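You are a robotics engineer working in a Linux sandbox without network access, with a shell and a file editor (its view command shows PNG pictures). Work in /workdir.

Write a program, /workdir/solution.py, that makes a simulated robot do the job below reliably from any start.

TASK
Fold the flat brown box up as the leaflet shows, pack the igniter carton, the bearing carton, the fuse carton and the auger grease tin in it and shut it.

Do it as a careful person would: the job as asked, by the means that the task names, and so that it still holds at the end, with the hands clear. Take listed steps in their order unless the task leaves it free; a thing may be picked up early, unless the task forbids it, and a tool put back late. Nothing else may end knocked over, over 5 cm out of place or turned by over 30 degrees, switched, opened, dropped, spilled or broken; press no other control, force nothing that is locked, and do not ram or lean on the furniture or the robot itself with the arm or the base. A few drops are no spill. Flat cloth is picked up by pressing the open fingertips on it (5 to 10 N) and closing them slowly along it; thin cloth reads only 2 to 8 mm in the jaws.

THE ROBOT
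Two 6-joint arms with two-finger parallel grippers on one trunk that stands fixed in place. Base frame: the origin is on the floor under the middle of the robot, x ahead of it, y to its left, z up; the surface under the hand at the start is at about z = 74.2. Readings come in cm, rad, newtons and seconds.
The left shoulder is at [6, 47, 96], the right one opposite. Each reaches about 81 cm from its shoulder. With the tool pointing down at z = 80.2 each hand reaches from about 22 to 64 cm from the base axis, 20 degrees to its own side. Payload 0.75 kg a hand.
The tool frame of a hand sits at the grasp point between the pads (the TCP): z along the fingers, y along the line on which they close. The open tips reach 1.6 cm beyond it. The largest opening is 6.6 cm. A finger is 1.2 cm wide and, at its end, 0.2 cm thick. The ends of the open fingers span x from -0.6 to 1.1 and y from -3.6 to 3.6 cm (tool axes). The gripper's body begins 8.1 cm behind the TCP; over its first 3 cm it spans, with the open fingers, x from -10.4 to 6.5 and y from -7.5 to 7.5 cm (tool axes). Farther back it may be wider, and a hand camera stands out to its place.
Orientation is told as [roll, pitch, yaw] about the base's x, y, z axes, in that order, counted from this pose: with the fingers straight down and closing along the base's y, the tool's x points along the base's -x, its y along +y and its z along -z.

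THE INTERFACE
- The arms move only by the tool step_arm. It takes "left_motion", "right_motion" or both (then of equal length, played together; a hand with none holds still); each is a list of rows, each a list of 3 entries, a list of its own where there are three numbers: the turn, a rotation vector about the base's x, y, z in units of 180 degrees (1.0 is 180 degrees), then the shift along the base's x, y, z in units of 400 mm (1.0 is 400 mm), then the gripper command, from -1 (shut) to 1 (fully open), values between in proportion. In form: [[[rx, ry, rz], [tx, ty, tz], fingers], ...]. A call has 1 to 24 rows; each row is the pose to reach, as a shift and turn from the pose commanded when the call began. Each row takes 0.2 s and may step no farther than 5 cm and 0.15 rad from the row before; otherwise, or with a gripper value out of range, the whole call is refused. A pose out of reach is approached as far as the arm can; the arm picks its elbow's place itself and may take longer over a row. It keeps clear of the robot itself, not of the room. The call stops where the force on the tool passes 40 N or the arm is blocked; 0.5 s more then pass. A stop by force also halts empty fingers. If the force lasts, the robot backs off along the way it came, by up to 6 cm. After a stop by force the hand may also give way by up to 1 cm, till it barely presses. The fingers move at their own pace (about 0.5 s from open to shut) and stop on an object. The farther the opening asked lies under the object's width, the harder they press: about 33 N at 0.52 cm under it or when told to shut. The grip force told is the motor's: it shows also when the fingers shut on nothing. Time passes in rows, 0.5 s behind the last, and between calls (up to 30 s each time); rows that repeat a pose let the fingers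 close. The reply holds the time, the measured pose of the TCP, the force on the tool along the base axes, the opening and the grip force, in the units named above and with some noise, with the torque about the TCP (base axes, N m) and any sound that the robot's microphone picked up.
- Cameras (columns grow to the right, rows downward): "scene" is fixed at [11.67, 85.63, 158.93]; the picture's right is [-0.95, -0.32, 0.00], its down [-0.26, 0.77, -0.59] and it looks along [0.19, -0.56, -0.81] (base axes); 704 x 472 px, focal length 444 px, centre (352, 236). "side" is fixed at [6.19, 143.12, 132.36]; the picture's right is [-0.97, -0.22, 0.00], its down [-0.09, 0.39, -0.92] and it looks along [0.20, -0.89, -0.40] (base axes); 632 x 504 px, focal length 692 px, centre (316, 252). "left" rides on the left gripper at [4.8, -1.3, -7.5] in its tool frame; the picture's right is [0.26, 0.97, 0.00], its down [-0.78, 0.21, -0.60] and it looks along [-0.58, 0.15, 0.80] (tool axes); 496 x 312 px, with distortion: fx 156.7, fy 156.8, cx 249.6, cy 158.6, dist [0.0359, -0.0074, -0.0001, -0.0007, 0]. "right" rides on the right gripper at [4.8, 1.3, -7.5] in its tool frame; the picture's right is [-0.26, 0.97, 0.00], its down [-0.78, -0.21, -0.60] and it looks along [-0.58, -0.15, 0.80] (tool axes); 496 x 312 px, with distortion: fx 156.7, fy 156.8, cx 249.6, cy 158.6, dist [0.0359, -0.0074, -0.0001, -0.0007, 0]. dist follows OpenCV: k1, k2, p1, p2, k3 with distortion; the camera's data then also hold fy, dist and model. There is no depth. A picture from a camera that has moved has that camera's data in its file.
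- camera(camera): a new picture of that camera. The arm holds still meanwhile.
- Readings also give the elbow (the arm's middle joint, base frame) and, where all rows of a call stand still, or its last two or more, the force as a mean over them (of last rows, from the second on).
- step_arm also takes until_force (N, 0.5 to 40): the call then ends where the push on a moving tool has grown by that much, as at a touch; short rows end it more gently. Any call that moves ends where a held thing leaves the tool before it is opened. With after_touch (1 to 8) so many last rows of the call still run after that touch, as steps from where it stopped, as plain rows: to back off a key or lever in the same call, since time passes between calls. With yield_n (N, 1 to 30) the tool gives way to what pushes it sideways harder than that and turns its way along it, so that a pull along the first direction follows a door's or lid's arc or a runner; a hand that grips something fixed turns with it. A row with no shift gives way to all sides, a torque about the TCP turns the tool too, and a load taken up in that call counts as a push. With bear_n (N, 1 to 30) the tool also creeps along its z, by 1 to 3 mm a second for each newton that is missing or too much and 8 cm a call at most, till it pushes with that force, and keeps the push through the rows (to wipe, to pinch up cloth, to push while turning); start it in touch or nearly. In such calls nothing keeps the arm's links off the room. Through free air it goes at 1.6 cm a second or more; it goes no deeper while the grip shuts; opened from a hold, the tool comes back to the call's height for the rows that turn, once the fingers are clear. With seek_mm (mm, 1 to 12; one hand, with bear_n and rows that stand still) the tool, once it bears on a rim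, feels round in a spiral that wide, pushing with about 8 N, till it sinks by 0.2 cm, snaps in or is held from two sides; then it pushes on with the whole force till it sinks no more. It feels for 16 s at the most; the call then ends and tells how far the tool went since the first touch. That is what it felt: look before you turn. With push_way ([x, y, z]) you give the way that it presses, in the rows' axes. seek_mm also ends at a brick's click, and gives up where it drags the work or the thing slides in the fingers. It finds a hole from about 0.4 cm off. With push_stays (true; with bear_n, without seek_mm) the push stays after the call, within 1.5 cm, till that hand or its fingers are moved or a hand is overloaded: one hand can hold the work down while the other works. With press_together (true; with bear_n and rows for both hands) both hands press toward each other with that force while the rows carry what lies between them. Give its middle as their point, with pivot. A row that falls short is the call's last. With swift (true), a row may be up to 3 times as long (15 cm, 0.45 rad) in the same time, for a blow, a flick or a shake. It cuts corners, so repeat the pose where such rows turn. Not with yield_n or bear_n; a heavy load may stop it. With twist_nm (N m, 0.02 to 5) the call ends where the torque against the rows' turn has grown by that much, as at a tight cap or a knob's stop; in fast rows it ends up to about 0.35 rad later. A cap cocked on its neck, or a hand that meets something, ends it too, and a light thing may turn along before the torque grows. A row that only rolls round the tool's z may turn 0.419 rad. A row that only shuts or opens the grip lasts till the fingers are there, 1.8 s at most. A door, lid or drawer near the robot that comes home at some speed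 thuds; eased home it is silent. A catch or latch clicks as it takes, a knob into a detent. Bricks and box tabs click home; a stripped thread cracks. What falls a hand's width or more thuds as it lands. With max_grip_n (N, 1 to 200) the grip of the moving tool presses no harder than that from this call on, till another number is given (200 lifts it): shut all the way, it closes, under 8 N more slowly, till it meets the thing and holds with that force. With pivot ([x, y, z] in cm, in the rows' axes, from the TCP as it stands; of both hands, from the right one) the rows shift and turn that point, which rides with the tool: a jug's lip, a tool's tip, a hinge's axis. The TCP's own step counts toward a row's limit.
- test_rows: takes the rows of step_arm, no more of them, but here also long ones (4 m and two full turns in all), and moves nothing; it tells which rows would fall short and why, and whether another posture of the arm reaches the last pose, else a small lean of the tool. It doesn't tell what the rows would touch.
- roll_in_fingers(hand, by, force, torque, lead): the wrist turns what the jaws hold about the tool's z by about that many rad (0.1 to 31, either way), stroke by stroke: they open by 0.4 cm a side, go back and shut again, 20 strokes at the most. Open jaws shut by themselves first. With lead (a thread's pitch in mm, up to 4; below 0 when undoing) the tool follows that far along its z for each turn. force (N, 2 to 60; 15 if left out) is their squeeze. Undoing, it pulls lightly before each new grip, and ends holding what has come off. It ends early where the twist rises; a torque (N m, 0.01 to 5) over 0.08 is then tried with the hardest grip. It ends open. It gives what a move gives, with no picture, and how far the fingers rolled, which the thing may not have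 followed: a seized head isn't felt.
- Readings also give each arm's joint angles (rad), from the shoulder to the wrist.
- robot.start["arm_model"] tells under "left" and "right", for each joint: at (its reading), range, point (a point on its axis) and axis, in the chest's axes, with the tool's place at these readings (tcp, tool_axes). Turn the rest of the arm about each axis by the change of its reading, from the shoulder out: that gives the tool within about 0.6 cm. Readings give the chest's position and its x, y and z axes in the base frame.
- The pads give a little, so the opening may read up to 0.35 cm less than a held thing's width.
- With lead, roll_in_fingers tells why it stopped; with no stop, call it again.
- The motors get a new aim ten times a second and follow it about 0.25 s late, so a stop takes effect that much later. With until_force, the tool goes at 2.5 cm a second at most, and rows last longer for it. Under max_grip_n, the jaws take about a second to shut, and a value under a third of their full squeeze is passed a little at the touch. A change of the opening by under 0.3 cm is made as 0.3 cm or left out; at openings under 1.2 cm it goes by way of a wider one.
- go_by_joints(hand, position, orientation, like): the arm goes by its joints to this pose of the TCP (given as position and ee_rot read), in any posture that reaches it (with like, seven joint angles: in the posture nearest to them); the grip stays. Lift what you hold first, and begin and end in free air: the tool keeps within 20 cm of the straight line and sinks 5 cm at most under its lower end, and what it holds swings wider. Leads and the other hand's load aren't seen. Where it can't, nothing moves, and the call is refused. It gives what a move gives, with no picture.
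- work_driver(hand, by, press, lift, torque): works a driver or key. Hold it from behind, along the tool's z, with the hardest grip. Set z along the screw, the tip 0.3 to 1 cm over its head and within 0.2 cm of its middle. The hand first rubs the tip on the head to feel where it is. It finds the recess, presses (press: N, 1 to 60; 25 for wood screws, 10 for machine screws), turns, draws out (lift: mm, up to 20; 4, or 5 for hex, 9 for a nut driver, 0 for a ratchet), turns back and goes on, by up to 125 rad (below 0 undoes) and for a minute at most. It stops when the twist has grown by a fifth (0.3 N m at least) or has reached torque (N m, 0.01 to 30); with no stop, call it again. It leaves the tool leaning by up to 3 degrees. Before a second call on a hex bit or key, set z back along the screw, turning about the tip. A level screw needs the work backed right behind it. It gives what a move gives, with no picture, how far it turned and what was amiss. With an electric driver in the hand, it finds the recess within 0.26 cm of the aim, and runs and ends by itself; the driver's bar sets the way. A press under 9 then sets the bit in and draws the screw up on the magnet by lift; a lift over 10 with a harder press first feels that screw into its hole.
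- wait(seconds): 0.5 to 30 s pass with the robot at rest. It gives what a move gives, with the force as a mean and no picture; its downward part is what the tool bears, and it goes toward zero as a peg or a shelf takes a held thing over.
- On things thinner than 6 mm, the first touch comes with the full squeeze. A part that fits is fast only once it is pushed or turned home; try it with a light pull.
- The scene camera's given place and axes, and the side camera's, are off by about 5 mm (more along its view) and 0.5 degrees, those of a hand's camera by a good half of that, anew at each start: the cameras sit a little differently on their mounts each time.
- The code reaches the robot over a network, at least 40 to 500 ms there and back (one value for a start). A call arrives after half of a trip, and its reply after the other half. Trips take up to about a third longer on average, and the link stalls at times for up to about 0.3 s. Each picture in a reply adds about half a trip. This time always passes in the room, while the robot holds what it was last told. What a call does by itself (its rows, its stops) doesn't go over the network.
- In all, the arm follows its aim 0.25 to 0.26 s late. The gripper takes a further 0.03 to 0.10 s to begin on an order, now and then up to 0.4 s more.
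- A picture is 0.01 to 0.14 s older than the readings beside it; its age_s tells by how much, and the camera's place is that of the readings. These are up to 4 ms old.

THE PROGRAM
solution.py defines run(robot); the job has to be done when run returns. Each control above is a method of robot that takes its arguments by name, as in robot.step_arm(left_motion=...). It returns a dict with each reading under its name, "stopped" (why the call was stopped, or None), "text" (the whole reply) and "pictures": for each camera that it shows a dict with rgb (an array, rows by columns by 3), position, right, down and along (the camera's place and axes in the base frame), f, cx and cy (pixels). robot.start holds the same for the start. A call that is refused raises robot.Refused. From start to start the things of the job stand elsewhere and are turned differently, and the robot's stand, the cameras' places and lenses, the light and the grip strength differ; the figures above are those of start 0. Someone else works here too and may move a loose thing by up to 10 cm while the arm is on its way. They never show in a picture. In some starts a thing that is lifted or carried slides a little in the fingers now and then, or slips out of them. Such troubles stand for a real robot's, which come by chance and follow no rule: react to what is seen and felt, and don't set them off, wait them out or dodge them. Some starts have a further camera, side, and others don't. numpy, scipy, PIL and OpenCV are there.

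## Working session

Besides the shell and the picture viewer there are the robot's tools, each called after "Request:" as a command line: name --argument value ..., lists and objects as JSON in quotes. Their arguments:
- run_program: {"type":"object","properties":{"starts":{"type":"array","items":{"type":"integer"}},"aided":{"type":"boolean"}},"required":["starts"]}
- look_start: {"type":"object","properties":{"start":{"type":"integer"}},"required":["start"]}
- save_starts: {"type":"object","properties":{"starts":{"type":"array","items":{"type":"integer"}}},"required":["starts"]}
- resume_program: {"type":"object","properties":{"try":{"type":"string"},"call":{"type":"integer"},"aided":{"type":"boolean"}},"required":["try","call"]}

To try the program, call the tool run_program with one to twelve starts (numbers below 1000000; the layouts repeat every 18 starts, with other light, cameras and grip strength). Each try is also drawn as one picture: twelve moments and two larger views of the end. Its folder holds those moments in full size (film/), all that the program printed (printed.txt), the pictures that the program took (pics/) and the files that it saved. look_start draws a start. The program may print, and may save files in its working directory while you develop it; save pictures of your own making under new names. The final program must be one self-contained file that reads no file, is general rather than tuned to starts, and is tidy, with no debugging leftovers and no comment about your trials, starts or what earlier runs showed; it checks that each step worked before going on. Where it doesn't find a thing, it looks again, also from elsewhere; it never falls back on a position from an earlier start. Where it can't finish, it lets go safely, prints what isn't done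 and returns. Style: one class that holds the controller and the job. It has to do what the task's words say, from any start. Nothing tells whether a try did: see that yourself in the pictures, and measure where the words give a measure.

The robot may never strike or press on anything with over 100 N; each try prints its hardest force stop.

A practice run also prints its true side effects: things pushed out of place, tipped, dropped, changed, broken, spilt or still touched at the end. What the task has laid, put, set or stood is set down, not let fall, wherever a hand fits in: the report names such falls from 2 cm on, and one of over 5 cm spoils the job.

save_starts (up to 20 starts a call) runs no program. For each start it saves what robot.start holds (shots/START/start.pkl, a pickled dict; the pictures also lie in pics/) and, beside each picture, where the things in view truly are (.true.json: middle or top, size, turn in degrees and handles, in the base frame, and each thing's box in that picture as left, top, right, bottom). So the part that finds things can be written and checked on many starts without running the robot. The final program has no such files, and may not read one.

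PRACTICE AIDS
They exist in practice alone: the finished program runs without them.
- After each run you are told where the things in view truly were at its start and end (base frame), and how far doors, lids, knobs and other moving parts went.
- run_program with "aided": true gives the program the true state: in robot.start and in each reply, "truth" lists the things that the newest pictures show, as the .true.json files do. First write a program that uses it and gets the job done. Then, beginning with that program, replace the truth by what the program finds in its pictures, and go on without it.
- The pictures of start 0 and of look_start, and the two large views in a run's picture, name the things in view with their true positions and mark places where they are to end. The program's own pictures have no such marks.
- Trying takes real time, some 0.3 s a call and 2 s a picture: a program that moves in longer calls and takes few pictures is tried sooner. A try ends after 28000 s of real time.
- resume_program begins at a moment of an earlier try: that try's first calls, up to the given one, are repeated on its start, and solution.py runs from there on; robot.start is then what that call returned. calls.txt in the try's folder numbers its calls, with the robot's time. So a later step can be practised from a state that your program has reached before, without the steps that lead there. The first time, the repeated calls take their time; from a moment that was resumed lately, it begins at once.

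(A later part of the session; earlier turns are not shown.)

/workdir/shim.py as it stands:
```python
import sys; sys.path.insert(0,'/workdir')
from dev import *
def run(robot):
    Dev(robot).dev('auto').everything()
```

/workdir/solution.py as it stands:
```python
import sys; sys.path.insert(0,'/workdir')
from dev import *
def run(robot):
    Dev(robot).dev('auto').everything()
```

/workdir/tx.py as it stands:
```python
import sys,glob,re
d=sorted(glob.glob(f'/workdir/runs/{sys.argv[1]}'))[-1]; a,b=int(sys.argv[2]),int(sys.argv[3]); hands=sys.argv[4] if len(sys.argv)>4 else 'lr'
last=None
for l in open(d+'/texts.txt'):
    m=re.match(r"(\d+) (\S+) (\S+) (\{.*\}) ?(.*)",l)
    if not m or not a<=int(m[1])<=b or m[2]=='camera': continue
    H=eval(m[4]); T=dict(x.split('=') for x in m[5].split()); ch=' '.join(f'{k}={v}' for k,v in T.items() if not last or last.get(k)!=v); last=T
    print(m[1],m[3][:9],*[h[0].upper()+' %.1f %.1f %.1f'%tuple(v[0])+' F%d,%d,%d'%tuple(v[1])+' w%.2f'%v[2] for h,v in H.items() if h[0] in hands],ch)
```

View /workdir/pics/a.png

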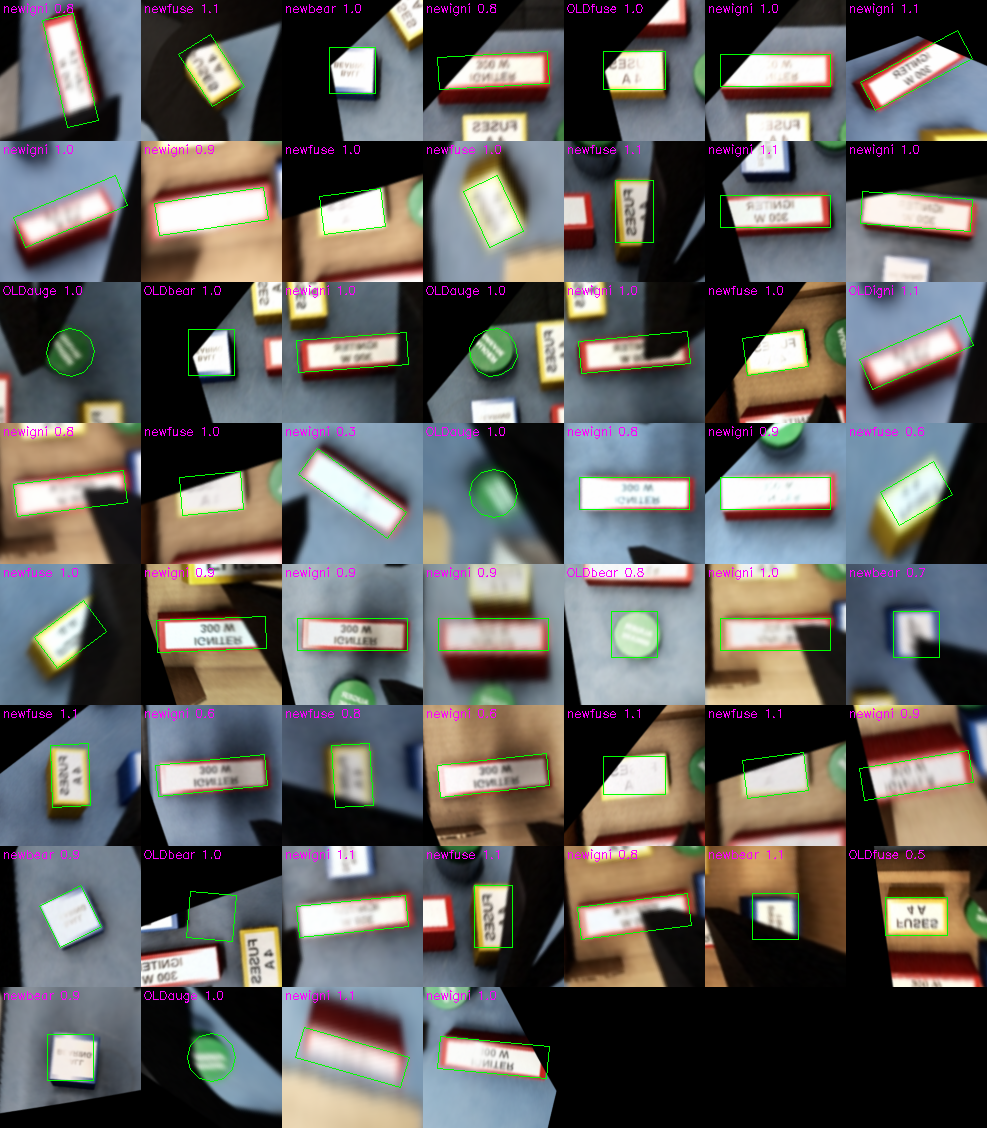

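```bash
cd /workdir && cp shim.py solution.py && python3 dry.py 4 13 15 16 17 9 | grep "START\|shut\|BACK\|FAILED\|>\|pack" | cut -c1-220
```

```text
START 4
== prepare calls 4 pics 8 clock 16 l j2<29 j3>52 j5>56 j4<16 j6<86 r j2<16 j3>84 j5>45 j4<20 j6<69
  > auger [ 53. -12. -42.] -> [ 27. -29.   0.] right (120, 12, 0)
== clear_the_table calls 22 pics 12 clock 47 r j2<55 j3>58 j5>27 j4<26 j6<113
== far_side calls 78 pics 43 clock 162 l j2<48 j3>69 j5>19 j4<80 j6<165 r j2<59 j3>52 j5>21 j4<82 j6<146 hands 2.6 sweep_side
== near_side calls 126 pics 64 clock 244 l j2<43 j3>79 j5>18 j4<61 j6<152 r j2<53 j3>72 j5>20 j4<50 j6<63 hands 3.0 break_side lstand 0.8 shut rstand 0.6 shut
== front_ears calls 152 pics 88 clock 308 l j2<43 j3>80 j5>22 j4<62 j6<120 r j2<57 j3>55 j5>19 j4<44 j6<74 hands 3.2 bend_ear rstand 0.5 bend_ear
== fold_front calls 186 pics 105 clock 368 l j2<46 j3>73 j5>27 j4<62 j6<116 r j2<52 j3>62 j5>29 j4<59 j6<57 hands 2.3 lift_front
== back_ears calls 212 pics 129 clock 427 r j2<49 j3>64 j5>32 j4<29 j6<56 l j2<47 j3>77 j5>17 j4<62 j6<102 lstand 0.7 bend_ear
== lid_up calls 230 pics 139 clock 464 l j2<35 j3>55 j5>39 j4<62 j6<54 r j2<43 j3>75 j5>32 j4<29 j6<52
== wings calls 305 pics 201 clock 600 r j2<55 j3>54 j5>40 j4<18 j6<69 l j2<35 j3>88 j5>30 j4<76 j6<105
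  > beari [ 51. -25. 140.] -> [5.9 3.7 0. ] right (180, 12, 0)
== pack calls 346 pics 222 clock 668 r j2<52 j3>59 j5>26 j4<17 j6<108
== shut calls 364 pics 233 clock 712 l j2<34 j3>89 j5>30 j4<79 j6<140 r j2<31 j3>64 j5>28 j4<94 j6<56
START 13
== prepare calls 4 pics 8 clock 15 l j2<4 j3>85 j5>56 j4<16 j6<86 r j2<16 j3>81 j5>45 j4<20 j6<69
  > auger [ 48.  -3. 100.] -> [ 33. -23.   0.] right (340, 22, 0)
== clear_the_table calls 31 pics 14 clock 64 r j2<54 j3>61 j5>31 j4<20 j6<154
== far_side calls 95 pics 52 clock 195 l j2<48 j3>69 j5>19 j4<80 j6<165 r j2<59 j3>52 j5>21 j4<82 j6<151 hands 2.6 sweep_side
== near_side calls 143 pics 73 clock 277 l j2<43 j3>79 j5>18 j4<61 j6<152 r j2<53 j3>72 j5>20 j4<50 j6<63 hands 3.0 break_side lstand 0.8 shut rstand 0.6 shut
== front_ears calls 169 pics 97 clock 341 l j2<43 j3>80 j5>22 j4<62 j6<120 r j2<57 j3>55 j5>19 j4<44 j6<74 hands 3.2 bend_ear rstand 0.5 bend_ear
== fold_front calls 203 pics 114 clock 401 l j2<46 j3>73 j5>27 j4<62 j6<116 r j2<52 j3>62 j5>29 j4<59 j6<56 hands 2.3 lift_front
== back_ears calls 229 pics 138 clock 461 r j2<49 j3>64 j5>32 j4<29 j6<56 l j2<47 j3>77 j5>17 j4<62 j6<102 lstand 0.7 bend_ear
== lid_up calls 247 pics 148 clock 497 l j2<35 j3>55 j5>39 j4<62 j6<54 r j2<43 j3>75 j5>32 j4<29 j6<52
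== wings calls 322 pics 210 clock 633 r j2<55 j3>54 j5>40 j4<18 j6<68 l j2<35 j3>88 j5>30 j4<76 j6<105
  > beari [ 27. -23.   0.] -> [5.9 3.7 0. ] right (180, 12, 0)
== pack calls 365 pics 231 clock 707 r j2<52 j3>59 j5>36 j4<17 j6<145
== shut calls 383 pics 242 clock 752 l j2<34 j3>89 j5>30 j4<79 j6<140 r j2<31 j3>64 j5>28 j4<94 j6<56
START 15
== prepare calls 4 pics 8 clock 15 l j2<18 j3>68 j5>56 j4<16 j6<86 r j2<16 j3>77 j5>45 j4<20 j6<69
== clear_the_table calls 31 pics 14 clock 59 r j2<49 j3>66 j5>31 j4<20 j6<69
== far_side calls 87 pics 45 clock 174 l j2<48 j3>69 j5>19 j4<81 j6<165 r j2<59 j3>52 j5>21 j4<82 j6<146 hands 2.6 sweep_side
== near_side calls 135 pics 66 clock 256 l j2<43 j3>79 j5>18 j4<61 j6<152 r j2<53 j3>72 j5>20 j4<50 j6<63 hands 3.0 break_side lstand 0.8 shut rstand 0.6 shut
== front_ears calls 161 pics 90 clock 320 l j2<43 j3>80 j5>22 j4<62 j6<120 r j2<57 j3>55 j5>19 j4<44 j6<74 hands 3.2 bend_ear rstand 0.5 bend_ear
== fold_front calls 195 pics 107 clock 380 l j2<46 j3>73 j5>27 j4<63 j6<116 r j2<52 j3>62 j5>29 j4<59 j6<57 hands 2.3 lift_front
== back_ears calls 221 pics 131 clock 440 r j2<49 j3>64 j5>32 j4<29 j6<56 l j2<47 j3>77 j5>17 j4<63 j6<102 lstand 0.7 bend_ear
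== lid_up calls 239 pics 141 clock 476 l j2<35 j3>55 j5>39 j4<62 j6<54 r j2<43 j3>75 j5>32 j4<29 j6<52
== wings calls 314 pics 203 clock 613 r j2<56 j3>54 j5>40 j4<18 j6<69 l j2<35 j3>88 j5>30 j4<76 j6<105
  > beari [ 35. -23.   0.] -> [5.9 3.7 0. ] right (0, 12, 0)
== pack calls 355 pics 224 clock 679 r j2<52 j3>59 j5>26 j4<18 j6<65
== shut calls 373 pics 235 clock 723 l j2<34 j3>89 j5>30 j4<79 j6<140 r j2<31 j3>64 j5>28 j4<94 j6<56
START 16
== prepare calls 4 pics 8 clock 16 l j2<19 j3>59 j5>56 j4<16 j6<86 r j2<16 j3>84 j5>45 j4<20 j6<69
== clear_the_table calls 22 pics 12 clock 49 r j2<52 j3>60 j5>25 j4<20 j6<113
== far_side calls 78 pics 43 clock 164 l j2<48 j3>69 j5>19 j4<80 j6<165 r j2<59 j3>52 j5>21 j4<82 j6<146 hands 2.6 sweep_side
== near_side calls 126 pics 64 clock 246 l j2<43 j3>79 j5>18 j4<61 j6<152 r j2<53 j3>72 j5>20 j4<50 j6<63 hands 3.0 break_side lstand 0.8 shut rstand 0.6 shut
== front_ears calls 152 pics 88 clock 310 l j2<43 j3>80 j5>22 j4<62 j6<120 r j2<57 j3>55 j5>19 j4<44 j6<74 hands 3.2 bend_ear rstand 0.5 bend_ear
== fold_front calls 186 pics 105 clock 370 l j2<46 j3>73 j5>27 j4<62 j6<116 r j2<52 j3>62 j5>29 j4<59 j6<56 hands 2.3 lift_front
== back_ears calls 212 pics 129 clock 429 r j2<49 j3>64 j5>32 j4<29 j6<56 l j2<47 j3>77 j5>17 j4<62 j6<102 lstand 0.7 bend_ear
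== lid_up calls 230 pics 139 clock 466 l j2<35 j3>55 j5>40 j4<62 j6<54 r j2<43 j3>75 j5>32 j4<29 j6<52
== wings calls 305 pics 201 clock 602 r j2<55 j3>54 j5>40 j4<18 j6<68 l j2<35 j3>88 j5>30 j4<76 j6<105
  > beari [  44.  -25. -164.] -> [5.9 3.7 0. ] right (180, 12, 0)
== pack calls 346 pics 222 clock 670 r j2<52 j3>59 j5>25 j4<17 j6<127
== shut calls 364 pics 233 clock 714 l j2<34 j3>89 j5>30 j4<79 j6<140 r j2<31 j3>64 j5>28 j4<93 j6<56
START 17
== prepare calls 4 pics 8 clock 15 l j2<11 j3>75 j5>56 j4<16 j6<86 r j2<16 j3>84 j5>45 j4<20 j6<69
  > auger [ 53. -13. 173.] -> [ 39. -23.   0.] right (220, 12, 0)
  > ignit [45. -4. -6.] -> [ 50. -23.   0.] right (0, 12, 0)
== clear_the_table calls 31 pics 14 clock 60 r j2<54 j3>59 j5>24 j4<20 j6<69
== far_side calls 94 pics 52 clock 188 l j2<48 j3>69 j5>19 j4<80 j6<165 r j2<59 j3>52 j5>21 j4<82 j6<146 hands 2.6 sweep_side
== near_side calls 142 pics 73 clock 270 l j2<43 j3>79 j5>18 j4<61 j6<152 r j2<53 j3>72 j5>20 j4<50 j6<63 hands 3.0 break_side lstand 0.8 shut rstand 0.6 shut
== front_ears calls 168 pics 97 clock 334 l j2<43 j3>80 j5>22 j4<62 j6<120 r j2<57 j3>55 j5>19 j4<44 j6<74 hands 3.2 bend_ear rstand 0.5 bend_ear
== fold_front calls 202 pics 114 clock 394 l j2<46 j3>72 j5>27 j4<62 j6<116 r j2<52 j3>62 j5>29 j4<59 j6<56 hands 2.3 lift_front
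== back_ears calls 228 pics 138 clock 454 r j2<49 j3>64 j5>32 j4<29 j6<56 l j2<47 j3>76 j5>17 j4<62 j6<102 lstand 0.7 bend_ear
== lid_up calls 246 pics 148 clock 490 l j2<35 j3>54 j5>39 j4<62 j6<54 r j2<43 j3>75 j5>32 j4<29 j6<52
== wings calls 321 pics 210 clock 626 r j2<55 j3>54 j5>40 j4<18 j6<68 l j2<35 j3>88 j5>30 j4<76 j6<105
  > beari [ 25. -22.  86.] -> [5.9 3.7 0. ] right (90, 12, 0)
== pack calls 364 pics 231 clock 703 r j2<52 j3>59 j5>35 j4<17 j6<141
== shut calls 382 pics 242 clock 747 l j2<34 j3>89 j5>30 j4<79 j6<140 r j2<31 j3>64 j5>28 j4<94 j6<56
START 9
== prepare calls 4 pics 8 clock 15 l j2<24 j3>68 j5>56 j4<16 j6<86 r j2<16 j3>85 j5>45 j4<20 j6<69
  > auger [ 25. -14. -73.] -> [ 30. -25.   0.] right (220, 12, 0)
== clear_the_table calls 23 pics 12 clock 49 r j2<49 j3>67 j5>20 j4<23 j6<108
== far_side calls 79 pics 43 clock 165 l j2<47 j3>71 j5>20 j4<84 j6<167 r j2<60 j3>49 j5>21 j4<82 j6<146 hands 2.7 sweep_side
== near_side calls 127 pics 64 clock 247 l j2<47 j3>73 j5>17 j4<62 j6<168 r j2<55 j3>69 j5>26 j4<48 j6<91 lleaf 0.7 carry hands 2.9 break_side lstand 0.6 shut
== front_ears calls 153 pics 88 clock 312 l j2<46 j3>74 j5>22 j4<63 j6<143 r j2<59 j3>52 j5>20 j4<44 j6<78 lleaf 1.0 carry hands 3.2 bend_ear
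== fold_front calls 187 pics 105 clock 372 l j2<46 j3>73 j5>25 j4<64 j6<117 r j2<52 j3>61 j5>31 j4<56 j6<54 lleaf 1.3 lift_front hands 2.3 lift_front
== back_ears calls 213 pics 129 clock 432 r j2<49 j3>63 j5>33 j4<30 j6<53 l j2<46 j3>78 j5>16 j4<64 j6<100 lleaf 1.4 bend_ear lstand 0.3 bend_ear
== lid_up calls 231 pics 139 clock 468 l j2<35 j3>54 j5>38 j4<66 j6<56 r j2<43 j3>73 j5>33 j4<30 j6<49
== wings calls 306 pics 201 clock 604 r j2<55 j3>54 j5>40 j4<18 j6<68 l j2<35 j3>88 j5>30 j4<76 j6<105 lleaf 0.2 bend_wing
  > beari [  22.  -26. -153.] -> [5.9 3.7 0. ] right (180, -32, 0)
== pack calls 349 pics 222 clock 685 r j2<50 j3>64 j5>30 j4<40 j6<124
== shut calls 367 pics 233 clock 729 l j2<34 j3>89 j5>30 j4<79 j6<140 r j2<31 j3>64 j5>28 j4<94 j6<56
```

Request:
run_program --starts '[13,15,16,17,4,9]' --aided true

```text
start 13: the program ran to its end; ended at 860 s after 633 calls; force stops 0; side effects: none; picture: runs/074_start13/film.png
truly, at the start (base frame, cm): flat brown box middle [44.7, 22.0, 74.3], turned -12.0 degrees; igniter carton middle [28.3, -7.6, 75.3], turned 7.0 degrees; flat brown box inside top [44.7, 22.2, 74.5], turned -12.0 degrees; bearing carton middle [38.4, -11.9, 75.2], turned 160.0 degrees; fuse carton middle [40.4, -22.1, 75.2], turned 9.0 degrees; auger grease tin middle [48.5, -3.1, 75.3], turned 100.0 degrees; flat brown box left side middle [32.3, 24.6, 74.3], turned to 0.0 degrees (shut 90.0, open 0.0); flat brown box left front ear middle [29.9, 13.1, 74.3], turned to -0.0 degrees (shut 90.0, open 0.0); flat brown box inner wall middle [41.2, 5.3, 74.3], turned to 0.0 degrees (shut 90.0, open 0.0); flat brown box left back ear middle [34.7, 36.0, 74.3], turned to 0.0 degrees (shut 90.0, open 0.0); flat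 brown box front wall middle [42.3, 10.7, 74.3], turned to -0.0 degrees (shut 90.0, open 0.0); flat brown box back wall middle [47.1, 33.4, 74.3], turned to -0.0 degrees (shut 90.0, open 0.0); flat brown box wall top middle [41.7, 7.9, 74.3], turned to -0.0 degrees (shut 90.0, open 0.0); flat brown box right side middle [57.0, 19.4, 74.3], turned to 0.0 degrees (shut 90.0, open 0.0); flat brown box right front ear middle [54.6, 8.0, 74.3], turned to -0.0 degrees (shut 90.0, open 0.0); flat brown box left lid wing middle [38.1, 47.0, 74.3], turned to 0.0 degrees (shut 90.0, open 0.0)
truly, at the end (base frame, cm): flat brown box middle [37.8, 7.1, 74.3], turned 27.0 degrees; igniter carton middle [33.2, 10.0, 75.6], turned 27.0 degrees; flat brown box inside top [37.7, 7.2, 74.5], turned 27.0 degrees; bearing carton middle [27.3, -23.1, 75.2], turned -180.0 degrees; fuse carton middle [40.4, -22.1, 75.2], turned 9.0 degrees; auger grease tin middle [27.1, -37.3, 75.3], turned -4.0 degrees; flat brown box wall top middle [41.8, -0.9, 79.3], turned to 79.3 degrees (shut 90.0, open 0.0); flat brown box lid flap middle [25.5, 31.7, 88.6], turned to 57.9 degrees (shut 90.0, open 0.0); flat brown box inner wall middle [41.6, -0.5, 77.0], turned to 99.8 degrees (shut 90.0, open 0.0); flat brown box front wall middle [41.9, -1.2, 76.8], turned to 89.5 degrees (shut 90.0, open 0.0); flat brown box right lid wing middle [37.5, 29.0, 83.3], turned to 95.9 degrees (shut 90.0, open 0.0); flat brown box left side middle [28.7, 2.5, 76.8], turned to 90.8 degrees (shut 90.0, open 0.0); flat brown box right front ear middle [48.2, 2.4, 76.8], turned to 89.6 degrees (shut 90.0, open 0.0); flat brown box lid middle [28.6, 25.5, 81.6], turned to 8.4 degrees (shut 90.0, open 0.0); flat brown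 box left back ear middle [27.3, 11.7, 76.8], turned to 89.6 degrees (shut 90.0, open 0.0); flat brown box right side middle [46.9, 11.6, 76.8], turned to 89.8 degrees (shut 90.0, open 0.0)
truly, parts that move: flat brown box left side turns from 90 (shut) to 0 (open) degrees: 0 at the start, 0 to 145.9 on the way, 90.8 at the end; flat brown box left front ear turns from 90 (shut) to 0 (open) degrees: -0 at the start, -27 to 159 on the way, 89.6 at the end; flat brown box inner wall turns from 90 (shut) to 0 (open) degrees: 0 at the start, 0 to 110.1 on the way, 99.8 at the end; flat brown box left back ear turns from 90 (shut) to 0 (open) degrees: 0 at the start, -27 to 162.8 on the way, 89.6 at the end; flat brown box front wall turns from 90 (shut) to 0 (open) degrees: -0 at the start, -1 to 90.3 on the way, 89.5 at the end; flat brown box back wall turns from 90 (shut) to 0 (open) degrees: -0 at the start, -0.6 to 90.5 on the way, 27 at the end; flat brown box wall top turns from 90 (shut) to 0 (open) degrees: -0 at the start, -0 to 97.6 on the way, 79.3 at the end; flat brown box right side turns from 90 (shut) to 0 (open) degrees: 0 at the start, 0 to 145.5 on the way, 89.8 at the end

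start 15: the program ran to its end; ended at 959 s after 635 calls; force stops 0; side effects: none; picture: runs/074_start15/film.png
truly, at the start (base frame, cm): flat brown box middle [30.1, 15.9, 74.3], turned -20.0 degrees; igniter carton middle [30.1, -29.9, 75.3], turned -5.0 degrees; flat brown box inside top [30.2, 16.1, 74.5], turned -20.0 degrees; bearing carton middle [48.4, -15.2, 75.2], turned -91.0 degrees; fuse carton middle [33.4, -21.0, 75.2], turned 32.0 degrees; auger grease tin middle [26.5, -9.1, 75.3], turned 95.0 degrees; flat brown box right side middle [42.0, 11.6, 74.3], turned to 0.0 degrees (shut 90.0, open 0.0); flat brown box front wall middle [26.1, 5.0, 74.3], turned to -0.0 degrees (shut 90.0, open 0.0); flat brown box right front ear middle [37.9, 0.6, 74.3], turned to -0.0 degrees (shut 90.0, open 0.0); flat brown box wall top middle [25.2, 2.4, 74.3], turned to -0.0 degrees (shut 90.0, open 0.0); flat brown box back wall middle [34.1, 26.8, 74.3], turned to -0.0 degrees (shut 90.0, open 0.0); flat brown box inner wall middle [24.2, -0.2, 74.3], turned to 0.0 degrees (shut 90.0, open 0.0); flat brown box right back ear middle [46.0, 22.5, 74.3], turned to 0.0 degrees (shut 90.0, open 0.0); flat brown box left side middle [18.3, 20.3, 74.3], turned to 0.0 degrees (shut 90.0, open 0.0); flat brown box left back ear middle [22.3, 31.1, 74.3], turned to 0.0 degrees (shut 90.0, open 0.0); flat brown box lid middle [38.0, 37.3, 74.3], turned to 0.0 degrees (shut 90.0, open 0.0)
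truly, at the end (base frame, cm): flat brown box inside top [33.6, -5.2, 74.5], turned -4.0 degrees; flat brown box wall top middle [32.9, -14.2, 79.3], turned to 82.2 degrees (shut 90.0, open 0.0); flat brown box front wall middle [32.9, -14.5, 76.8], turned to 89.5 degrees (shut 90.0, open 0.0); flat brown box inner wall middle [32.9, -13.8, 76.9], turned to 96.9 degrees (shut 90.0, open 0.0); flat brown box lid flap middle [33.0, -13.3, 76.6], turned to 85.1 degrees (shut 90.0, open 0.0); flat brown box back wall middle [34.3, 3.9, 76.8], turned to 87.6 degrees (shut 90.0, open 0.0); flat brown box lid middle [33.7, -4.6, 78.9], turned to 94.6 degrees (shut 90.0, open 0.0); flat brown box left side middle [23.5, -4.6, 76.8], turned to 90.8 degrees (shut 90.0, open 0.0); flat brown box right side middle [43.7, -6.1, 76.8], turned to 90.2 degrees (shut 90.0, open 0.0); box leaflet middle [62.5, 31.8, 87.5], turned -96.0 degrees
truly, parts that move: flat brown box right side turns from 90 (shut) to 0 (open) degrees: 0 at the start, 0 to 145.8 on the way, 90.2 at the end; flat brown box front wall turns from 90 (shut) to 0 (open) degrees: -0 at the start, -0 to 90 on the way, 89.5 at the end; flat brown box right front ear turns from 90 (shut) to 0 (open) degrees: -0 at the start, -26.8 to 156.6 on the way, 89.6 at the end; flat brown box wall top turns from 90 (shut) to 0 (open) degrees: -0 at the start, -0 to 97.4 on the way, 82.2 at the end; flat brown box back wall turns from 90 (shut) to 0 (open) degrees: -0 at the start, -0.6 to 90.5 on the way, 87.6 at the end; flat brown box inner wall turns from 90 (shut) to 0 (open) degrees: 0 at the start, 0 to 109.4 on the way, 96.9 at the end; flat brown box right back ear turns from 90 (shut) to 0 (open) degrees: 0 at the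 start, -26.8 to 165 on the way, 90 at the end; flat brown box left side turns from 90 (shut) to 0 (open) degrees: 0 at the start, 0 to 146.3 on the way, 90.8 at the end

start 16: the program ran to its end; ended at 1061 s after 624 calls; force stops 0; side effects: none; picture: runs/074_start16/film.png
truly, at the start (base frame, cm): flat brown box middle [31.7, 14.8, 74.3], turned -1.0 degrees; igniter carton middle [33.3, -18.8, 75.3], turned -59.0 degrees; flat brown box inside top [31.7, 15.0, 74.5], turned -1.0 degrees; bearing carton middle [44.0, -25.2, 75.2], turned -164.0 degrees; fuse carton middle [49.9, -14.9, 75.2], turned -30.0 degrees; auger grease tin middle [34.4, -31.3, 75.3], turned -118.0 degrees; flat brown box inner wall middle [31.3, -2.3, 74.3], turned to 0.0 degrees (shut 90.0, open 0.0); flat brown box wall top middle [31.4, 0.4, 74.3], turned to -0.0 degrees (shut 90.0, open 0.0); flat brown box front wall middle [31.5, 3.2, 74.3], turned to -0.0 degrees (shut 90.0, open 0.0); flat brown box left front ear middle [18.9, 3.4, 74.3], turned to -0.0 degrees (shut 90.0, open 0.0); flat brown box right front ear middle [44.1, 2.8, 74.3], turned to -0.0 degrees (shut 90.0, open 0.0); flat brown box left side middle [19.1, 15.1, 74.3], turned to 0.0 degrees (shut 90.0, open 0.0); flat brown box right side middle [44.3, 14.6, 74.3], turned to 0.0 degrees (shut 90.0, open 0.0); flat brown box back wall middle [31.9, 26.5, 74.3], turned to -0.0 degrees (shut 90.0, open 0.0); flat brown box left back ear middle [19.3, 26.7, 74.3], turned to 0.0 degrees (shut 90.0, open 0.0); flat brown box right back ear middle [44.5, 26.2, 74.3], turned to 0.0 degrees (shut 90.0, open 0.0)
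truly, at the end (base frame, cm): flat brown box inside top [34.2, -4.9, 74.5], turned -3.0 degrees; flat brown box wall top middle [33.7, -13.9, 79.3], turned to 84.6 degrees (shut 90.0, open 0.0); flat brown box front wall middle [33.7, -14.3, 76.8], turned to 89.4 degrees (shut 90.0, open 0.0); flat brown box inner wall middle [33.7, -13.5, 76.9], turned to 94.5 degrees (shut 90.0, open 0.0); flat brown box lid flap middle [33.7, -13.1, 76.6], turned to 85.1 degrees (shut 90.0, open 0.0); flat brown box back wall middle [34.7, 4.2, 76.8], turned to 87.6 degrees (shut 90.0, open 0.0); flat brown box lid middle [34.2, -4.4, 78.9], turned to 94.6 degrees (shut 90.0, open 0.0); flat brown box left side middle [24.0, -4.5, 76.8], turned to 90.2 degrees (shut 90.0, open 0.0); flat brown box right side middle [44.3, -5.6, 76.8], turned to 90.5 degrees (shut 90.0, open 0.0); box leaflet middle [65.5, 11.7, 87.5], turned -97.0 degrees
truly, parts that move: flat brown box inner wall turns from 90 (shut) to 0 (open) degrees: 0 at the start, 0 to 109.3 on the way, 94.5 at the end; flat brown box wall top turns from 90 (shut) to 0 (open) degrees: -0 at the start, -0 to 97.4 on the way, 84.6 at the end; flat brown box front wall turns from 90 (shut) to 0 (open) degrees: -0 at the start, -0 to 89.9 on the way, 89.4 at the end; flat brown box left front ear turns from 90 (shut) to 0 (open) degrees: -0 at the start, -27.9 to 157.3 on the way, 89.6 at the end; flat brown box right front ear turns from 90 (shut) to 0 (open) degrees: -0 at the start, -29.4 to 157.5 on the way, 89.6 at the end; flat brown box left side turns from 90 (shut) to 0 (open) degrees: 0 at the start, 0 to 146.8 on the way, 90.2 at the end; flat brown box right side turns from 90 (shut) to 0 (open) degrees: 0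 at the start, 0 to 147.3 on the way, 90.5 at the end; flat brown box back wall turns from 90 (shut) to 0 (open) degrees: -0 at the start, -0.7 to 90.5 on the way, 87.6 at the end

start 17: the program ran to its end; ended at 945 s after 676 calls; force stops 0; side effects: none; picture: runs/074_start17/film.png
truly, at the start (base frame, cm): flat brown box middle [38.7, 25.0, 74.3], turned 11.0 degrees; igniter carton middle [44.9, -4.5, 75.3], turned -6.0 degrees; flat brown box inside top [38.7, 25.1, 74.5], turned 11.0 degrees; bearing carton middle [25.2, -22.4, 75.2], turned 86.0 degrees; fuse carton middle [36.3, -13.3, 75.2], turned 42.0 degrees; auger grease tin middle [53.4, -12.9, 75.3], turned 173.0 degrees; flat brown box left front ear middle [28.6, 11.1, 74.3], turned to -0.0 degrees (shut 90.0, open 0.0); flat brown box front wall middle [40.9, 13.6, 74.3], turned to -0.0 degrees (shut 90.0, open 0.0); flat brown box wall top middle [41.4, 10.8, 74.3], turned to -0.0 degrees (shut 90.0, open 0.0); flat brown box left side middle [26.3, 22.6, 74.3], turned to 0.0 degrees (shut 90.0, open 0.0); flat brown box inner wall middle [42.0, 8.1, 74.3], turned to 0.0 degrees (shut 90.0, open 0.0); flat brown box right front ear middle [53.3, 15.8, 74.3], turned to -0.0 degrees (shut 90.0, open 0.0); flat brown box left back ear middle [24.2, 34.0, 74.3], turned to 0.0 degrees (shut 90.0, open 0.0); flat brown box right side middle [51.1, 27.3, 74.3], turned to 0.0 degrees (shut 90.0, open 0.0); flat brown box back wall middle [36.5, 36.4, 74.3], turned to -0.0 degrees (shut 90.0, open 0.0); flat brown box right back ear middle [48.9, 38.7, 74.3], turned to 0.0 degrees (shut 90.0, open 0.0)
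truly, at the end (base frame, cm): flat brown box middle [33.9, -4.4, 74.3], turned -3.0 degrees; flat brown box inside top [33.9, -4.2, 74.5], turned -3.0 degrees; flat brown box wall top middle [33.4, -13.2, 79.3], turned to 85.4 degrees (shut 90.0, open 0.0); flat brown box front wall middle [33.4, -13.5, 76.8], turned to 89.4 degrees (shut 90.0, open 0.0); flat brown box inner wall middle [33.4, -12.8, 76.9], turned to 93.8 degrees (shut 90.0, open 0.0); flat brown box lid flap middle [33.5, -12.4, 76.6], turned to 85.1 degrees (shut 90.0, open 0.0); flat brown box back wall middle [34.4, 4.9, 76.8], turned to 87.6 degrees (shut 90.0, open 0.0); flat brown box lid middle [34.0, -3.6, 78.9], turned to 94.6 degrees (shut 90.0, open 0.0); flat brown box left side middle [23.8, -3.8, 76.8], turned to 90.3 degrees (shut 90.0, open 0.0); flat brown box right side middle [44.0, -4.9, 76.8], turned to 90.3 degrees (shut 90.0, open 0.0); box leaflet middle [70.2, 26.1, 87.5], turned -104.0 degrees
truly, parts that move: flat brown box left front ear turns from 90 (shut) to 0 (open) degrees: -0 at the start, -30.1 to 158.7 on the way, 89.6 at the end; flat brown box front wall turns from 90 (shut) to 0 (open) degrees: -0 at the start, -0 to 90.2 on the way, 89.4 at the end; flat brown box wall top turns from 90 (shut) to 0 (open) degrees: -0 at the start, -0 to 97.5 on the way, 85.4 at the end; flat brown box left side turns from 90 (shut) to 0 (open) degrees: 0 at the start, 0 to 146.9 on the way, 90.3 at the end; flat brown box inner wall turns from 90 (shut) to 0 (open) degrees: 0 at the start, 0 to 109.5 on the way, 93.8 at the end; flat brown box right front ear turns from 90 (shut) to 0 (open) degrees: -0 at the start, -25.6 to 156.9 on the way, 89.6 at the end; flat brown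 box left back ear turns from 90 (shut) to 0 (open) degrees: 0 at the start, -30.1 to 162.4 on the way, 90 at the end; flat brown box right side turns from 90 (shut) to 0 (open) degrees: 0 at the start, 0 to 145.3 on the way, 90.3 at the end

start 4: the program ran to its end; ended at 1165 s after 699 calls; force stops 0; side effects: none; picture: runs/074_start4/film.png
truly, at the start (base frame, cm): flat brown box middle [36.3, 9.4, 74.3], turned 3.0 degrees; igniter carton middle [39.6, -16.9, 75.3], turned -72.0 degrees; flat brown box inside top [36.3, 9.5, 74.5], turned 3.0 degrees; bearing carton middle [51.0, -24.7, 75.2], turned 140.0 degrees; fuse carton middle [36.7, -28.7, 75.2], turned -78.0 degrees; auger grease tin middle [53.1, -12.3, 75.3], turned -42.0 degrees; flat brown box front wall middle [37.0, -2.2, 74.3], turned to -0.0 degrees (shut 90.0, open 0.0); flat brown box left side middle [23.7, 8.6, 74.3], turned to 0.0 degrees (shut 90.0, open 0.0); flat brown box wall top middle [37.2, -5.0, 74.3], turned to -0.0 degrees (shut 90.0, open 0.0); flat brown box left front ear middle [24.5, -3.1, 74.3], turned to -0.0 degrees (shut 90.0, open 0.0); flat brown box back wall middle [35.7, 21.0, 74.3], turned to -0.0 degrees (shut 90.0, open 0.0); flat brown box right side middle [48.9, 10.1, 74.3], turned to 0.0 degrees (shut 90.0, open 0.0); flat brown box inner wall middle [37.4, -7.8, 74.3], turned to 0.0 degrees (shut 90.0, open 0.0); flat brown box right front ear middle [49.6, -1.6, 74.3], turned to -0.0 degrees (shut 90.0, open 0.0); flat brown box left back ear middle [23.1, 20.2, 74.3], turned to 0.0 degrees (shut 90.0, open 0.0); flat brown box right back ear middle [48.2, 21.7, 74.3], turned to 0.0 degrees (shut 90.0, open 0.0)
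truly, at the end (base frame, cm): flat brown box middle [34.4, -4.6, 74.3], turned -4.0 degrees; flat brown box inside top [34.4, -4.5, 74.5], turned -4.0 degrees; flat brown box wall top middle [33.8, -13.5, 79.3], turned to 80.8 degrees (shut 90.0, open 0.0); flat brown box front wall middle [33.8, -13.8, 76.8], turned to 89.5 degrees (shut 90.0, open 0.0); flat brown box inner wall middle [33.8, -13.1, 77.0], turned to 98.3 degrees (shut 90.0, open 0.0); flat brown box lid flap middle [33.8, -12.6, 76.6], turned to 85.2 degrees (shut 90.0, open 0.0); flat brown box back wall middle [35.0, 4.6, 76.8], turned to 87.6 degrees (shut 90.0, open 0.0); flat brown box lid middle [34.5, -3.9, 78.9], turned to 94.6 degrees (shut 90.0, open 0.0); flat brown box left lid wing middle [24.9, -3.5, 77.0], turned to 95.6 degrees (shut 90.0, open 0.0); flat brown box left side middle [24.3, -3.9, 76.8], turned to 90.6 degrees (shut 90.0, open 0.0); flat brown box right side middle [44.5, -5.3, 76.8], turned to 90.8 degrees (shut 90.0, open 0.0); box leaflet middle [76.3, 11.2, 87.5], turned -80.0 degrees
truly, parts that move: flat brown box front wall turns from 90 (shut) to 0 (open) degrees: -0 at the start, -0 to 90 on the way, 89.5 at the end; flat brown box left side turns from 90 (shut) to 0 (open) degrees: 0 at the start, 0 to 147.2 on the way, 90.6 at the end; flat brown box wall top turns from 90 (shut) to 0 (open) degrees: -0 at the start, -0 to 96.9 on the way, 80.8 at the end; flat brown box left front ear turns from 90 (shut) to 0 (open) degrees: -0 at the start, -29.8 to 157.4 on the way, 89.6 at the end; flat brown box back wall turns from 90 (shut) to 0 (open) degrees: -0 at the start, -0.9 to 90.5 on the way, 87.6 at the end; flat brown box right side turns from 90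 (shut) to 0 (open) degrees: 0 at the start, 0 to 146.1 on the way, 90.8 at the end; flat brown box inner wall turns from 90 (shut) to 0 (open) degrees: 0 at the start, 0 to 110 on the way, 98.3 at the end; flat brown box right front ear turns from 90 (shut) to 0 (open) degrees: -0 at the start, -27.9 to 158.5 on the way, 89.6 at the end

start 9: the program ran to its end; ended at 1083 s after 669 calls; force stops 0; side effects: none; picture: runs/074_start9/film.png
truly, at the start (base frame, cm): flat brown box middle [28.5, 15.0, 74.3], turned 23.0 degrees; igniter carton middle [35.4, -37.2, 75.3], turned 180.0 degrees; flat brown box inside top [28.4, 15.2, 74.5], turned 23.0 degrees; bearing carton middle [21.9, -25.7, 75.2], turned -153.0 degrees; fuse carton middle [43.8, -10.2, 75.2], turned 83.0 degrees; auger grease tin middle [25.2, -14.2, 75.3], turned -73.0 degrees; flat brown box front wall middle [33.0, 4.3, 74.3], turned to -0.0 degrees (shut 90.0, open 0.0); flat brown box wall top middle [34.0, 1.7, 74.3], turned to -0.0 degrees (shut 90.0, open 0.0); flat brown box inner wall middle [35.1, -0.8, 74.3], turned to -0.0 degrees (shut 90.0, open 0.0); flat brown box right front ear middle [44.6, 9.0, 74.3], turned to -0.0 degrees (shut 90.0, open 0.0); flat brown box right side middle [40.2, 19.8, 74.3], turned to 0.0 degrees (shut 90.0, open 0.0); flat brown box left front ear middle [21.4, -0.7, 74.3], turned to -0.0 degrees (shut 90.0, open 0.0); flat brown box left side middle [16.8, 10.2, 74.3], turned to 0.0 degrees (shut 90.0, open 0.0); flat brown box back wall middle [24.0, 25.8, 74.3], turned to -0.0 degrees (shut 90.0, open 0.0); box leaflet middle [60.7, 19.2, 87.5], turned -87.0 degrees; flat brown box right back ear middle [35.7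, 30.5, 74.3], turned to 0.0 degrees (shut 90.0, open 0.0)
truly, at the end (base frame, cm): flat brown box middle [34.1, 8.4, 74.3], turned 17.0 degrees; igniter carton middle [30.2, 11.9, 75.6], turned -163.0 degrees; flat brown box inside top [34.1, 8.6, 74.5], turned 17.0 degrees; bearing carton middle [22.2, -25.3, 75.2], turned -153.0 degrees; fuse carton middle [30.3, -30.5, 75.2], turned 0.0 degrees; auger grease tin middle [29.4, -22.7, 75.3], turned 163.0 degrees; flat brown box lid flap middle [25.8, 35.3, 87.7], turned to 59.3 degrees (shut 90.0, open 0.0); flat brown box wall top middle [36.7, -0.1, 79.3], turned to 85.8 degrees (shut 90.0, open 0.0); flat brown box front wall middle [36.8, -0.4, 76.8], turned to 89.4 degrees (shut 90.0, open 0.0); flat brown box inner wall middle [36.6, 0.3, 76.9], turned to 93.3 degrees (shut 90.0, open 0.0); flat brown box right lid wing middle [37.3, 30.5, 82.8], turned to 93.2 degrees (shut 90.0, open 0.0); flat brown box left side middle [24.5, 5.4, 76.8], turned to 90.7 degrees (shut 90.0, open 0.0); flat brown box lid middle [28.0, 28.4, 81.1], turned to 8.3 degrees (shut 90.0, open 0.0); flat brown box right side middle [43.8, 11.4, 76.8], turned to 90.3 degrees (shut 90.0, open 0.0); flat brown box left back ear middle [24.5, 14.7, 76.8], turned to 88.0 degrees (shut 90.0, open 0.0); flat brown box left lid wing middle [19.1, 24.8, 82.8], turned to 94.6 degrees (shut 90.0, open 0.0)
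truly, parts that move: flat brown box front wall turns from 90 (shut) to 0 (open) degrees: -0 at the start, -1.9 to 90.5 on the way, 89.4 at the end; flat brown box wall top turns from 90 (shut) to 0 (open) degrees: -0 at the start, -0 to 97.7 on the way, 85.8 at the end; flat brown box inner wall turns from 90 (shut) to 0 (open) degrees: -0 at the start, -0 to 109.5 on the way, 93.3 at the end; flat brown box right front ear turns from 90 (shut) to 0 (open) degrees: -0 at the start, -28.3 to 156.7 on the way, 89.6 at the end; flat brown box right side turns from 90 (shut) to 0 (open) degrees: 0 at the start, 0 to 146.6 on the way, 90.3 at the end; flat brown box left front ear turns from 90 (shut) to 0 (open) degrees: -0 at the start, -29.8 to 158.8 on the way, 89.6 at the end; flat brown box left side turns from 90 (shut) to 0 (open) degrees: 0 at the start, 0 to 147 on the way, 90.7 at the end; flat brown box back wall turns from 90 (shut) to 0 (open) degrees: -0 at the start, -0.4 to 90.5 on the way, 24.4 at the end
```

```bash
cd /workdir && for n in 13 9 15 16 17 4; do echo "--- $n"; grep "TROUBLE\|FAILED\|BAD\|>>" runs/074_start$n/log.txt | grep -v "held thing\|click" | cut -c1-220; done; tail -n 12 runs/074_start13/log.txt | cut -c1-250; tail -n 12 runs/074_start9/log.txt | cut -c1-250
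```

```text
--- 13
TROUBLE 594 the right hand cannot reach [40.9 13.2 82.6] ['<lambda>:936', 'transfer:862', 'approach:346'] x=37.8 y=7.1 yaw=26.9 FW=89.5 WT=79.3 IW=99.8 BW=27 L=8.4 LF=57.9 fS=89.8 fFE=89.6 fBE=86.7 fW=95.9 nS=90.8 nFE=89
TROUBLE 606 there is no way to put the bearing carton in ['<lambda>:936', 'transfer:836'] x=37.8 y=7.1 yaw=26.9 FW=89.5 WT=79.3 IW=99.8 BW=27 L=8.4 LF=57.9 fS=89.8 fFE=89.6 fBE=86.7 fW=95.9 nS=90.8 nFE=89.6 nBE=89.6 nW=9
TROUBLE 615 there is no way to put the bearing carton in ['<lambda>:936', 'transfer:836'] x=37.8 y=7.1 yaw=26.9 FW=89.5 WT=79.3 IW=99.8 BW=27 L=8.4 LF=57.9 fS=89.8 fFE=89.6 fBE=86.7 fW=95.9 nS=90.8 nFE=89.6 nBE=89.6 nW=9
TROUBLE 624 there is no way to put the bearing carton in ['<lambda>:936', 'transfer:836'] x=37.8 y=7.1 yaw=26.9 FW=89.5 WT=79.3 IW=99.8 BW=27 L=8.4 LF=57.9 fS=89.8 fFE=89.6 fBE=86.7 fW=95.9 nS=90.8 nFE=89.6 nBE=89.6 nW=9
FAILED Trouble('packing the bearing carton did not succeed') ['pack:936', 'attempt:1475']
--- 9
TROUBLE 118 the far side slipped from the fingers ['step:1112', 'break_side:1046'] x=30.8 y=8 yaw=4 fS=31
TROUBLE 631 the right hand cannot reach [38.3 13.  82.6] ['<lambda>:936', 'transfer:862', 'approach:346'] x=34.1 y=8.4 yaw=17.2 FW=89.4 WT=85.8 IW=93.3 BW=24.4 L=8.3 LF=59.3 fS=90.3 fFE=89.6 fBE=87.8 fW=93.2 nS=90.7 nFE=
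TROUBLE 642 there is no way to put the bearing carton in ['<lambda>:936', 'transfer:836'] x=34.1 y=8.4 yaw=17.2 FW=89.4 WT=85.8 IW=93.3 BW=24.4 L=8.3 LF=59.3 fS=90.3 fFE=89.6 fBE=87.8 fW=93.2 nS=90.7 nFE=89.6 nBE=88 nW=9
TROUBLE 651 there is no way to put the bearing carton in ['<lambda>:936', 'transfer:836'] x=34.1 y=8.4 yaw=17.2 FW=89.4 WT=85.8 IW=93.3 BW=24.4 L=8.3 LF=59.3 fS=90.3 fFE=89.6 fBE=87.8 fW=93.2 nS=90.7 nFE=89.6 nBE=88 nW=9
TROUBLE 660 there is no way to put the bearing carton in ['<lambda>:936', 'transfer:836'] x=34.1 y=8.4 yaw=17.2 FW=89.4 WT=85.8 IW=93.3 BW=24.4 L=8.3 LF=59.3 fS=90.3 fFE=89.6 fBE=87.8 fW=93.2 nS=90.7 nFE=89.6 nBE=88 nW=9
FAILED Trouble('packing the bearing carton did not succeed') ['pack:936', 'attempt:1475']
--- 15
--- 16
--- 17
   >> 173 right hand out of reach, approached as far as the arm can: row 1 (row 1: the arm would meet the robot's body; short by 0.3 cm and 0.0 rad)
   >> 178 right hand out of reach, approached as far as the arm can: row 1 (row 1: the arm would meet the robot's body; short by 1.5 cm and 0.035 rad)
   >> 214 right hand out of reach, approached as far as the arm can: row 1 (row 1: the arm would meet the robot's body; short by 2.1 cm and 0.052 rad)
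--- 4
== wings saved 566 clock None real 1005
#592 approach 37.6 7.4 26.9 e[-0.2  0.3 -0. ] q=0.96
TROUBLE 594 the right hand cannot reach [40.9 13.2 82.6] ['<lambda>:936', 'transfer:862', 'approach:346'] x=37.8 y=7.1 yaw=26.9 FW=89.5 WT=79.3 IW=99.8 BW=27 L=8.4 LF=57.9 fS=89.8 fFE=89.6 fBE=86.7 fW=95.9 nS=90.8 nFE=89.6 nBE=89.6 nW=95.8
#604 recover 37.5 7.2 26.7 e[-0.3  0.1 -0.2] q=1.00
TROUBLE 606 there is no way to put the bearing carton in ['<lambda>:936', 'transfer:836'] x=37.8 y=7.1 yaw=26.9 FW=89.5 WT=79.3 IW=99.8 BW=27 L=8.4 LF=57.9 fS=89.8 fFE=89.6 fBE=86.7 fW=95.9 nS=90.8 nFE=89.6 nBE=89.6 nW=95.8
#615 recover 37.6 7.3 26.7 e[-0.2  0.2 -0.2] q=1.00
TROUBLE 615 there is no way to put the bearing carton in ['<lambda>:936', 'transfer:836'] x=37.8 y=7.1 yaw=26.9 FW=89.5 WT=79.3 IW=99.8 BW=27 L=8.4 LF=57.9 fS=89.8 fFE=89.6 fBE=86.7 fW=95.9 nS=90.8 nFE=89.6 nBE=89.6 nW=95.8
#624 recover 37.6 7.3 26.7 e[-0.2  0.2 -0.2] q=1.00
TROUBLE 624 there is no way to put the bearing carton in ['<lambda>:936', 'transfer:836'] x=37.8 y=7.1 yaw=26.9 FW=89.5 WT=79.3 IW=99.8 BW=27 L=8.4 LF=57.9 fS=89.8 fFE=89.6 fBE=86.7 fW=95.9 nS=90.8 nFE=89.6 nBE=89.6 nW=95.8
#633 recover 37.6 7.3 26.7 e[-0.2  0.2 -0.2] q=1.00
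FAILED Trouble('packing the bearing carton did not succeed') ['pack:936', 'attempt:1475']
x=37.8 y=7.1 yaw=26.9 FW=89.5 WT=79.3 IW=99.8 BW=27 L=8.4 LF=57.9 fS=89.8 fFE=89.6 fBE=86.7 fW=95.9 nS=90.8 nFE=89.6 nBE=89.6 nW=95.8
== wings saved 606 clock None real 1238
#630 approach 34.1 7.8 16.9 e[-0.  -0.6 -0.3] q=0.94
TROUBLE 631 the right hand cannot reach [38.3 13.  82.6] ['<lambda>:936', 'transfer:862', 'approach:346'] x=34.1 y=8.4 yaw=17.2 FW=89.4 WT=85.8 IW=93.3 BW=24.4 L=8.3 LF=59.3 fS=90.3 fFE=89.6 fBE=87.8 fW=93.2 nS=90.7 nFE=89.6 nBE=88 nW=94.6
#640 recover 34.4 7.9 17.1 e[ 0.3 -0.5 -0.1] q=0.99
TROUBLE 642 there is no way to put the bearing carton in ['<lambda>:936', 'transfer:836'] x=34.1 y=8.4 yaw=17.2 FW=89.4 WT=85.8 IW=93.3 BW=24.4 L=8.3 LF=59.3 fS=90.3 fFE=89.6 fBE=87.8 fW=93.2 nS=90.7 nFE=89.6 nBE=88 nW=94.6
#651 recover 34.5 7.8 17.2 e[ 0.4 -0.6  0. ] q=0.99
TROUBLE 651 there is no way to put the bearing carton in ['<lambda>:936', 'transfer:836'] x=34.1 y=8.4 yaw=17.2 FW=89.4 WT=85.8 IW=93.3 BW=24.4 L=8.3 LF=59.3 fS=90.3 fFE=89.6 fBE=87.8 fW=93.2 nS=90.7 nFE=89.6 nBE=88 nW=94.6
#660 recover 34.5 7.8 17.2 e[ 0.4 -0.6 -0. ] q=0.99
TROUBLE 660 there is no way to put the bearing carton in ['<lambda>:936', 'transfer:836'] x=34.1 y=8.4 yaw=17.2 FW=89.4 WT=85.8 IW=93.3 BW=24.4 L=8.3 LF=59.3 fS=90.3 fFE=89.6 fBE=87.8 fW=93.2 nS=90.7 nFE=89.6 nBE=88 nW=94.6
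#669 recover 34.4 7.8 17.1 e[ 0.3 -0.6 -0.1] q=0.99 L=10 LF=55(59)
FAILED Trouble('packing the bearing carton did not succeed') ['pack:936', 'attempt:1475']
x=34.1 y=8.4 yaw=17.2 FW=89.4 WT=85.8 IW=93.3 BW=24.4 L=8.3 LF=59.3 fS=90.3 fFE=89.6 fBE=87.8 fW=93.2 nS=90.7 nFE=89.6 nBE=88 nW=94.6
```

```bash
cd /workdir && python3 tx.py 074_start13 566 596 r | cut -c1-170; echo; python3 tx.py 074_start9 606 633 r | cut -c1-170
```

```text
567 play R -6.0 -26.2 9.4 F2,2,-2 w6.59 x=34.5 y=-4.1 yaw=-2.93 FW=89.5 WT=79.2 IW=99.8 BW=27.3 L=8.3 LF=57.9 fS=89.8 fFE=89.6 fBE=86.7 fW=95.9 nS=90.8 nFE=89.6 nBE=89.6 
569 play R -5.6 -26.0 3.4 F0,1,3 w5.40 
570 play R -5.8 -26.2 0.6 F0,0,2 w5.10 
571 play R -5.6 -26.2 0.5 F0,0,8 w3.13 
572 play R -2.8 4.3 5.7 F-3,-6,0 w3.13 
576 play R -2.9 4.5 1.7 F-2,-3,1 w3.13 
577 play R -2.8 4.6 0.7 F0,2,0 w3.13 
578 play R -2.8 4.5 0.6 F0,-2,-1 w4.13 BW=27.2
579 play R -2.7 4.8 5.1 F-1,0,-3 w4.13 
580 play R -2.7 4.8 9.9 F-1,0,-3 w6.59 
582 play R -2.2 -15.8 8.7 F4,3,-1 w6.59 
583 play R -3.4 -19.2 8.6 F3,2,-2 w6.59 
585 play R -6.5 -19.5 3.4 F1,0,2 w6.59 
586 play R -6.6 -19.5 0.8 F0,1,2 w6.59 
587 play R -6.7 -19.6 0.7 F2,-1,2 w4.56 
588 play R 5.2 -2.1 6.1 F-2,-5,0 w4.56 x=37.5 y=5.6 yaw=21.3 WT=79.3 L=8.4
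589 play R 6.0 3.7 6.6 F-1,-4,0 w4.56 x=37.8 y=7.1 yaw=26.9 BW=27
593 play R -19.1 -21.1 6.2 F2,2,-2 w4.56 
594 play R -23.4 -22.1 1.0 F1,1,1 w4.56 
595 play R -23.4 -22.1 1.0 F1,1,2 w4.56 
596 play R -23.6 -22.1 1.3 F0,-1,-3 w6.05 

607 play R 3.0 -32.7 9.3 F2,0,2 w6.55 x=33.9 y=-4.5 yaw=-2.93 FW=89.4 WT=85.8 IW=93.3 BW=24.9 L=8 LF=59.3 fS=90.3 fFE=89.6 fBE=87.8 fW=93.2 nS=90.7 nFE=89.6 nBE=88 nW=94.
609 play R 3.1 -32.6 3.3 F0,0,2 w5.36 
610 play R 2.9 -32.7 0.6 F0,0,2 w5.36 
611 play R 2.8 -32.6 0.5 F2,0,4 w3.14 
612 play R -2.7 4.5 5.9 F-3,-5,1 w3.14 
616 play R -2.9 4.6 2.1 F0,1,1 w3.14 
617 play R -2.8 4.6 0.9 F0,0,8 w3.14 x=34
618 play R -2.8 4.5 0.7 F0,0,0 w4.14 
619 play R -2.7 4.7 4.9 F1,0,-2 w4.14 
620 play R -2.5 4.6 10.0 F0,-1,-2 w6.59 
622 play R -7.3 -19.7 8.0 F2,2,-2 w6.59 
624 play R -11.4 -21.6 3.7 F0,0,2 w6.59 
625 play R -11.4 -21.5 0.9 F-2,-2,3 w6.59 
626 play R -11.8 -21.8 0.7 F1,-2,5 w4.56 
627 play R 6.0 3.7 6.3 F-2,-3,1 w4.56 x=34.1 y=8.4 yaw=17.2 BW=24.4
631 play R -21.8 -28.7 0.9 F-2,-2,2 w4.56 L=8.3
632 play R -21.7 -28.7 0.9 F-2,-2,2 w4.56 
633 play R -21.5 -28.6 1.3 F1,1,-3 w6.06 
```

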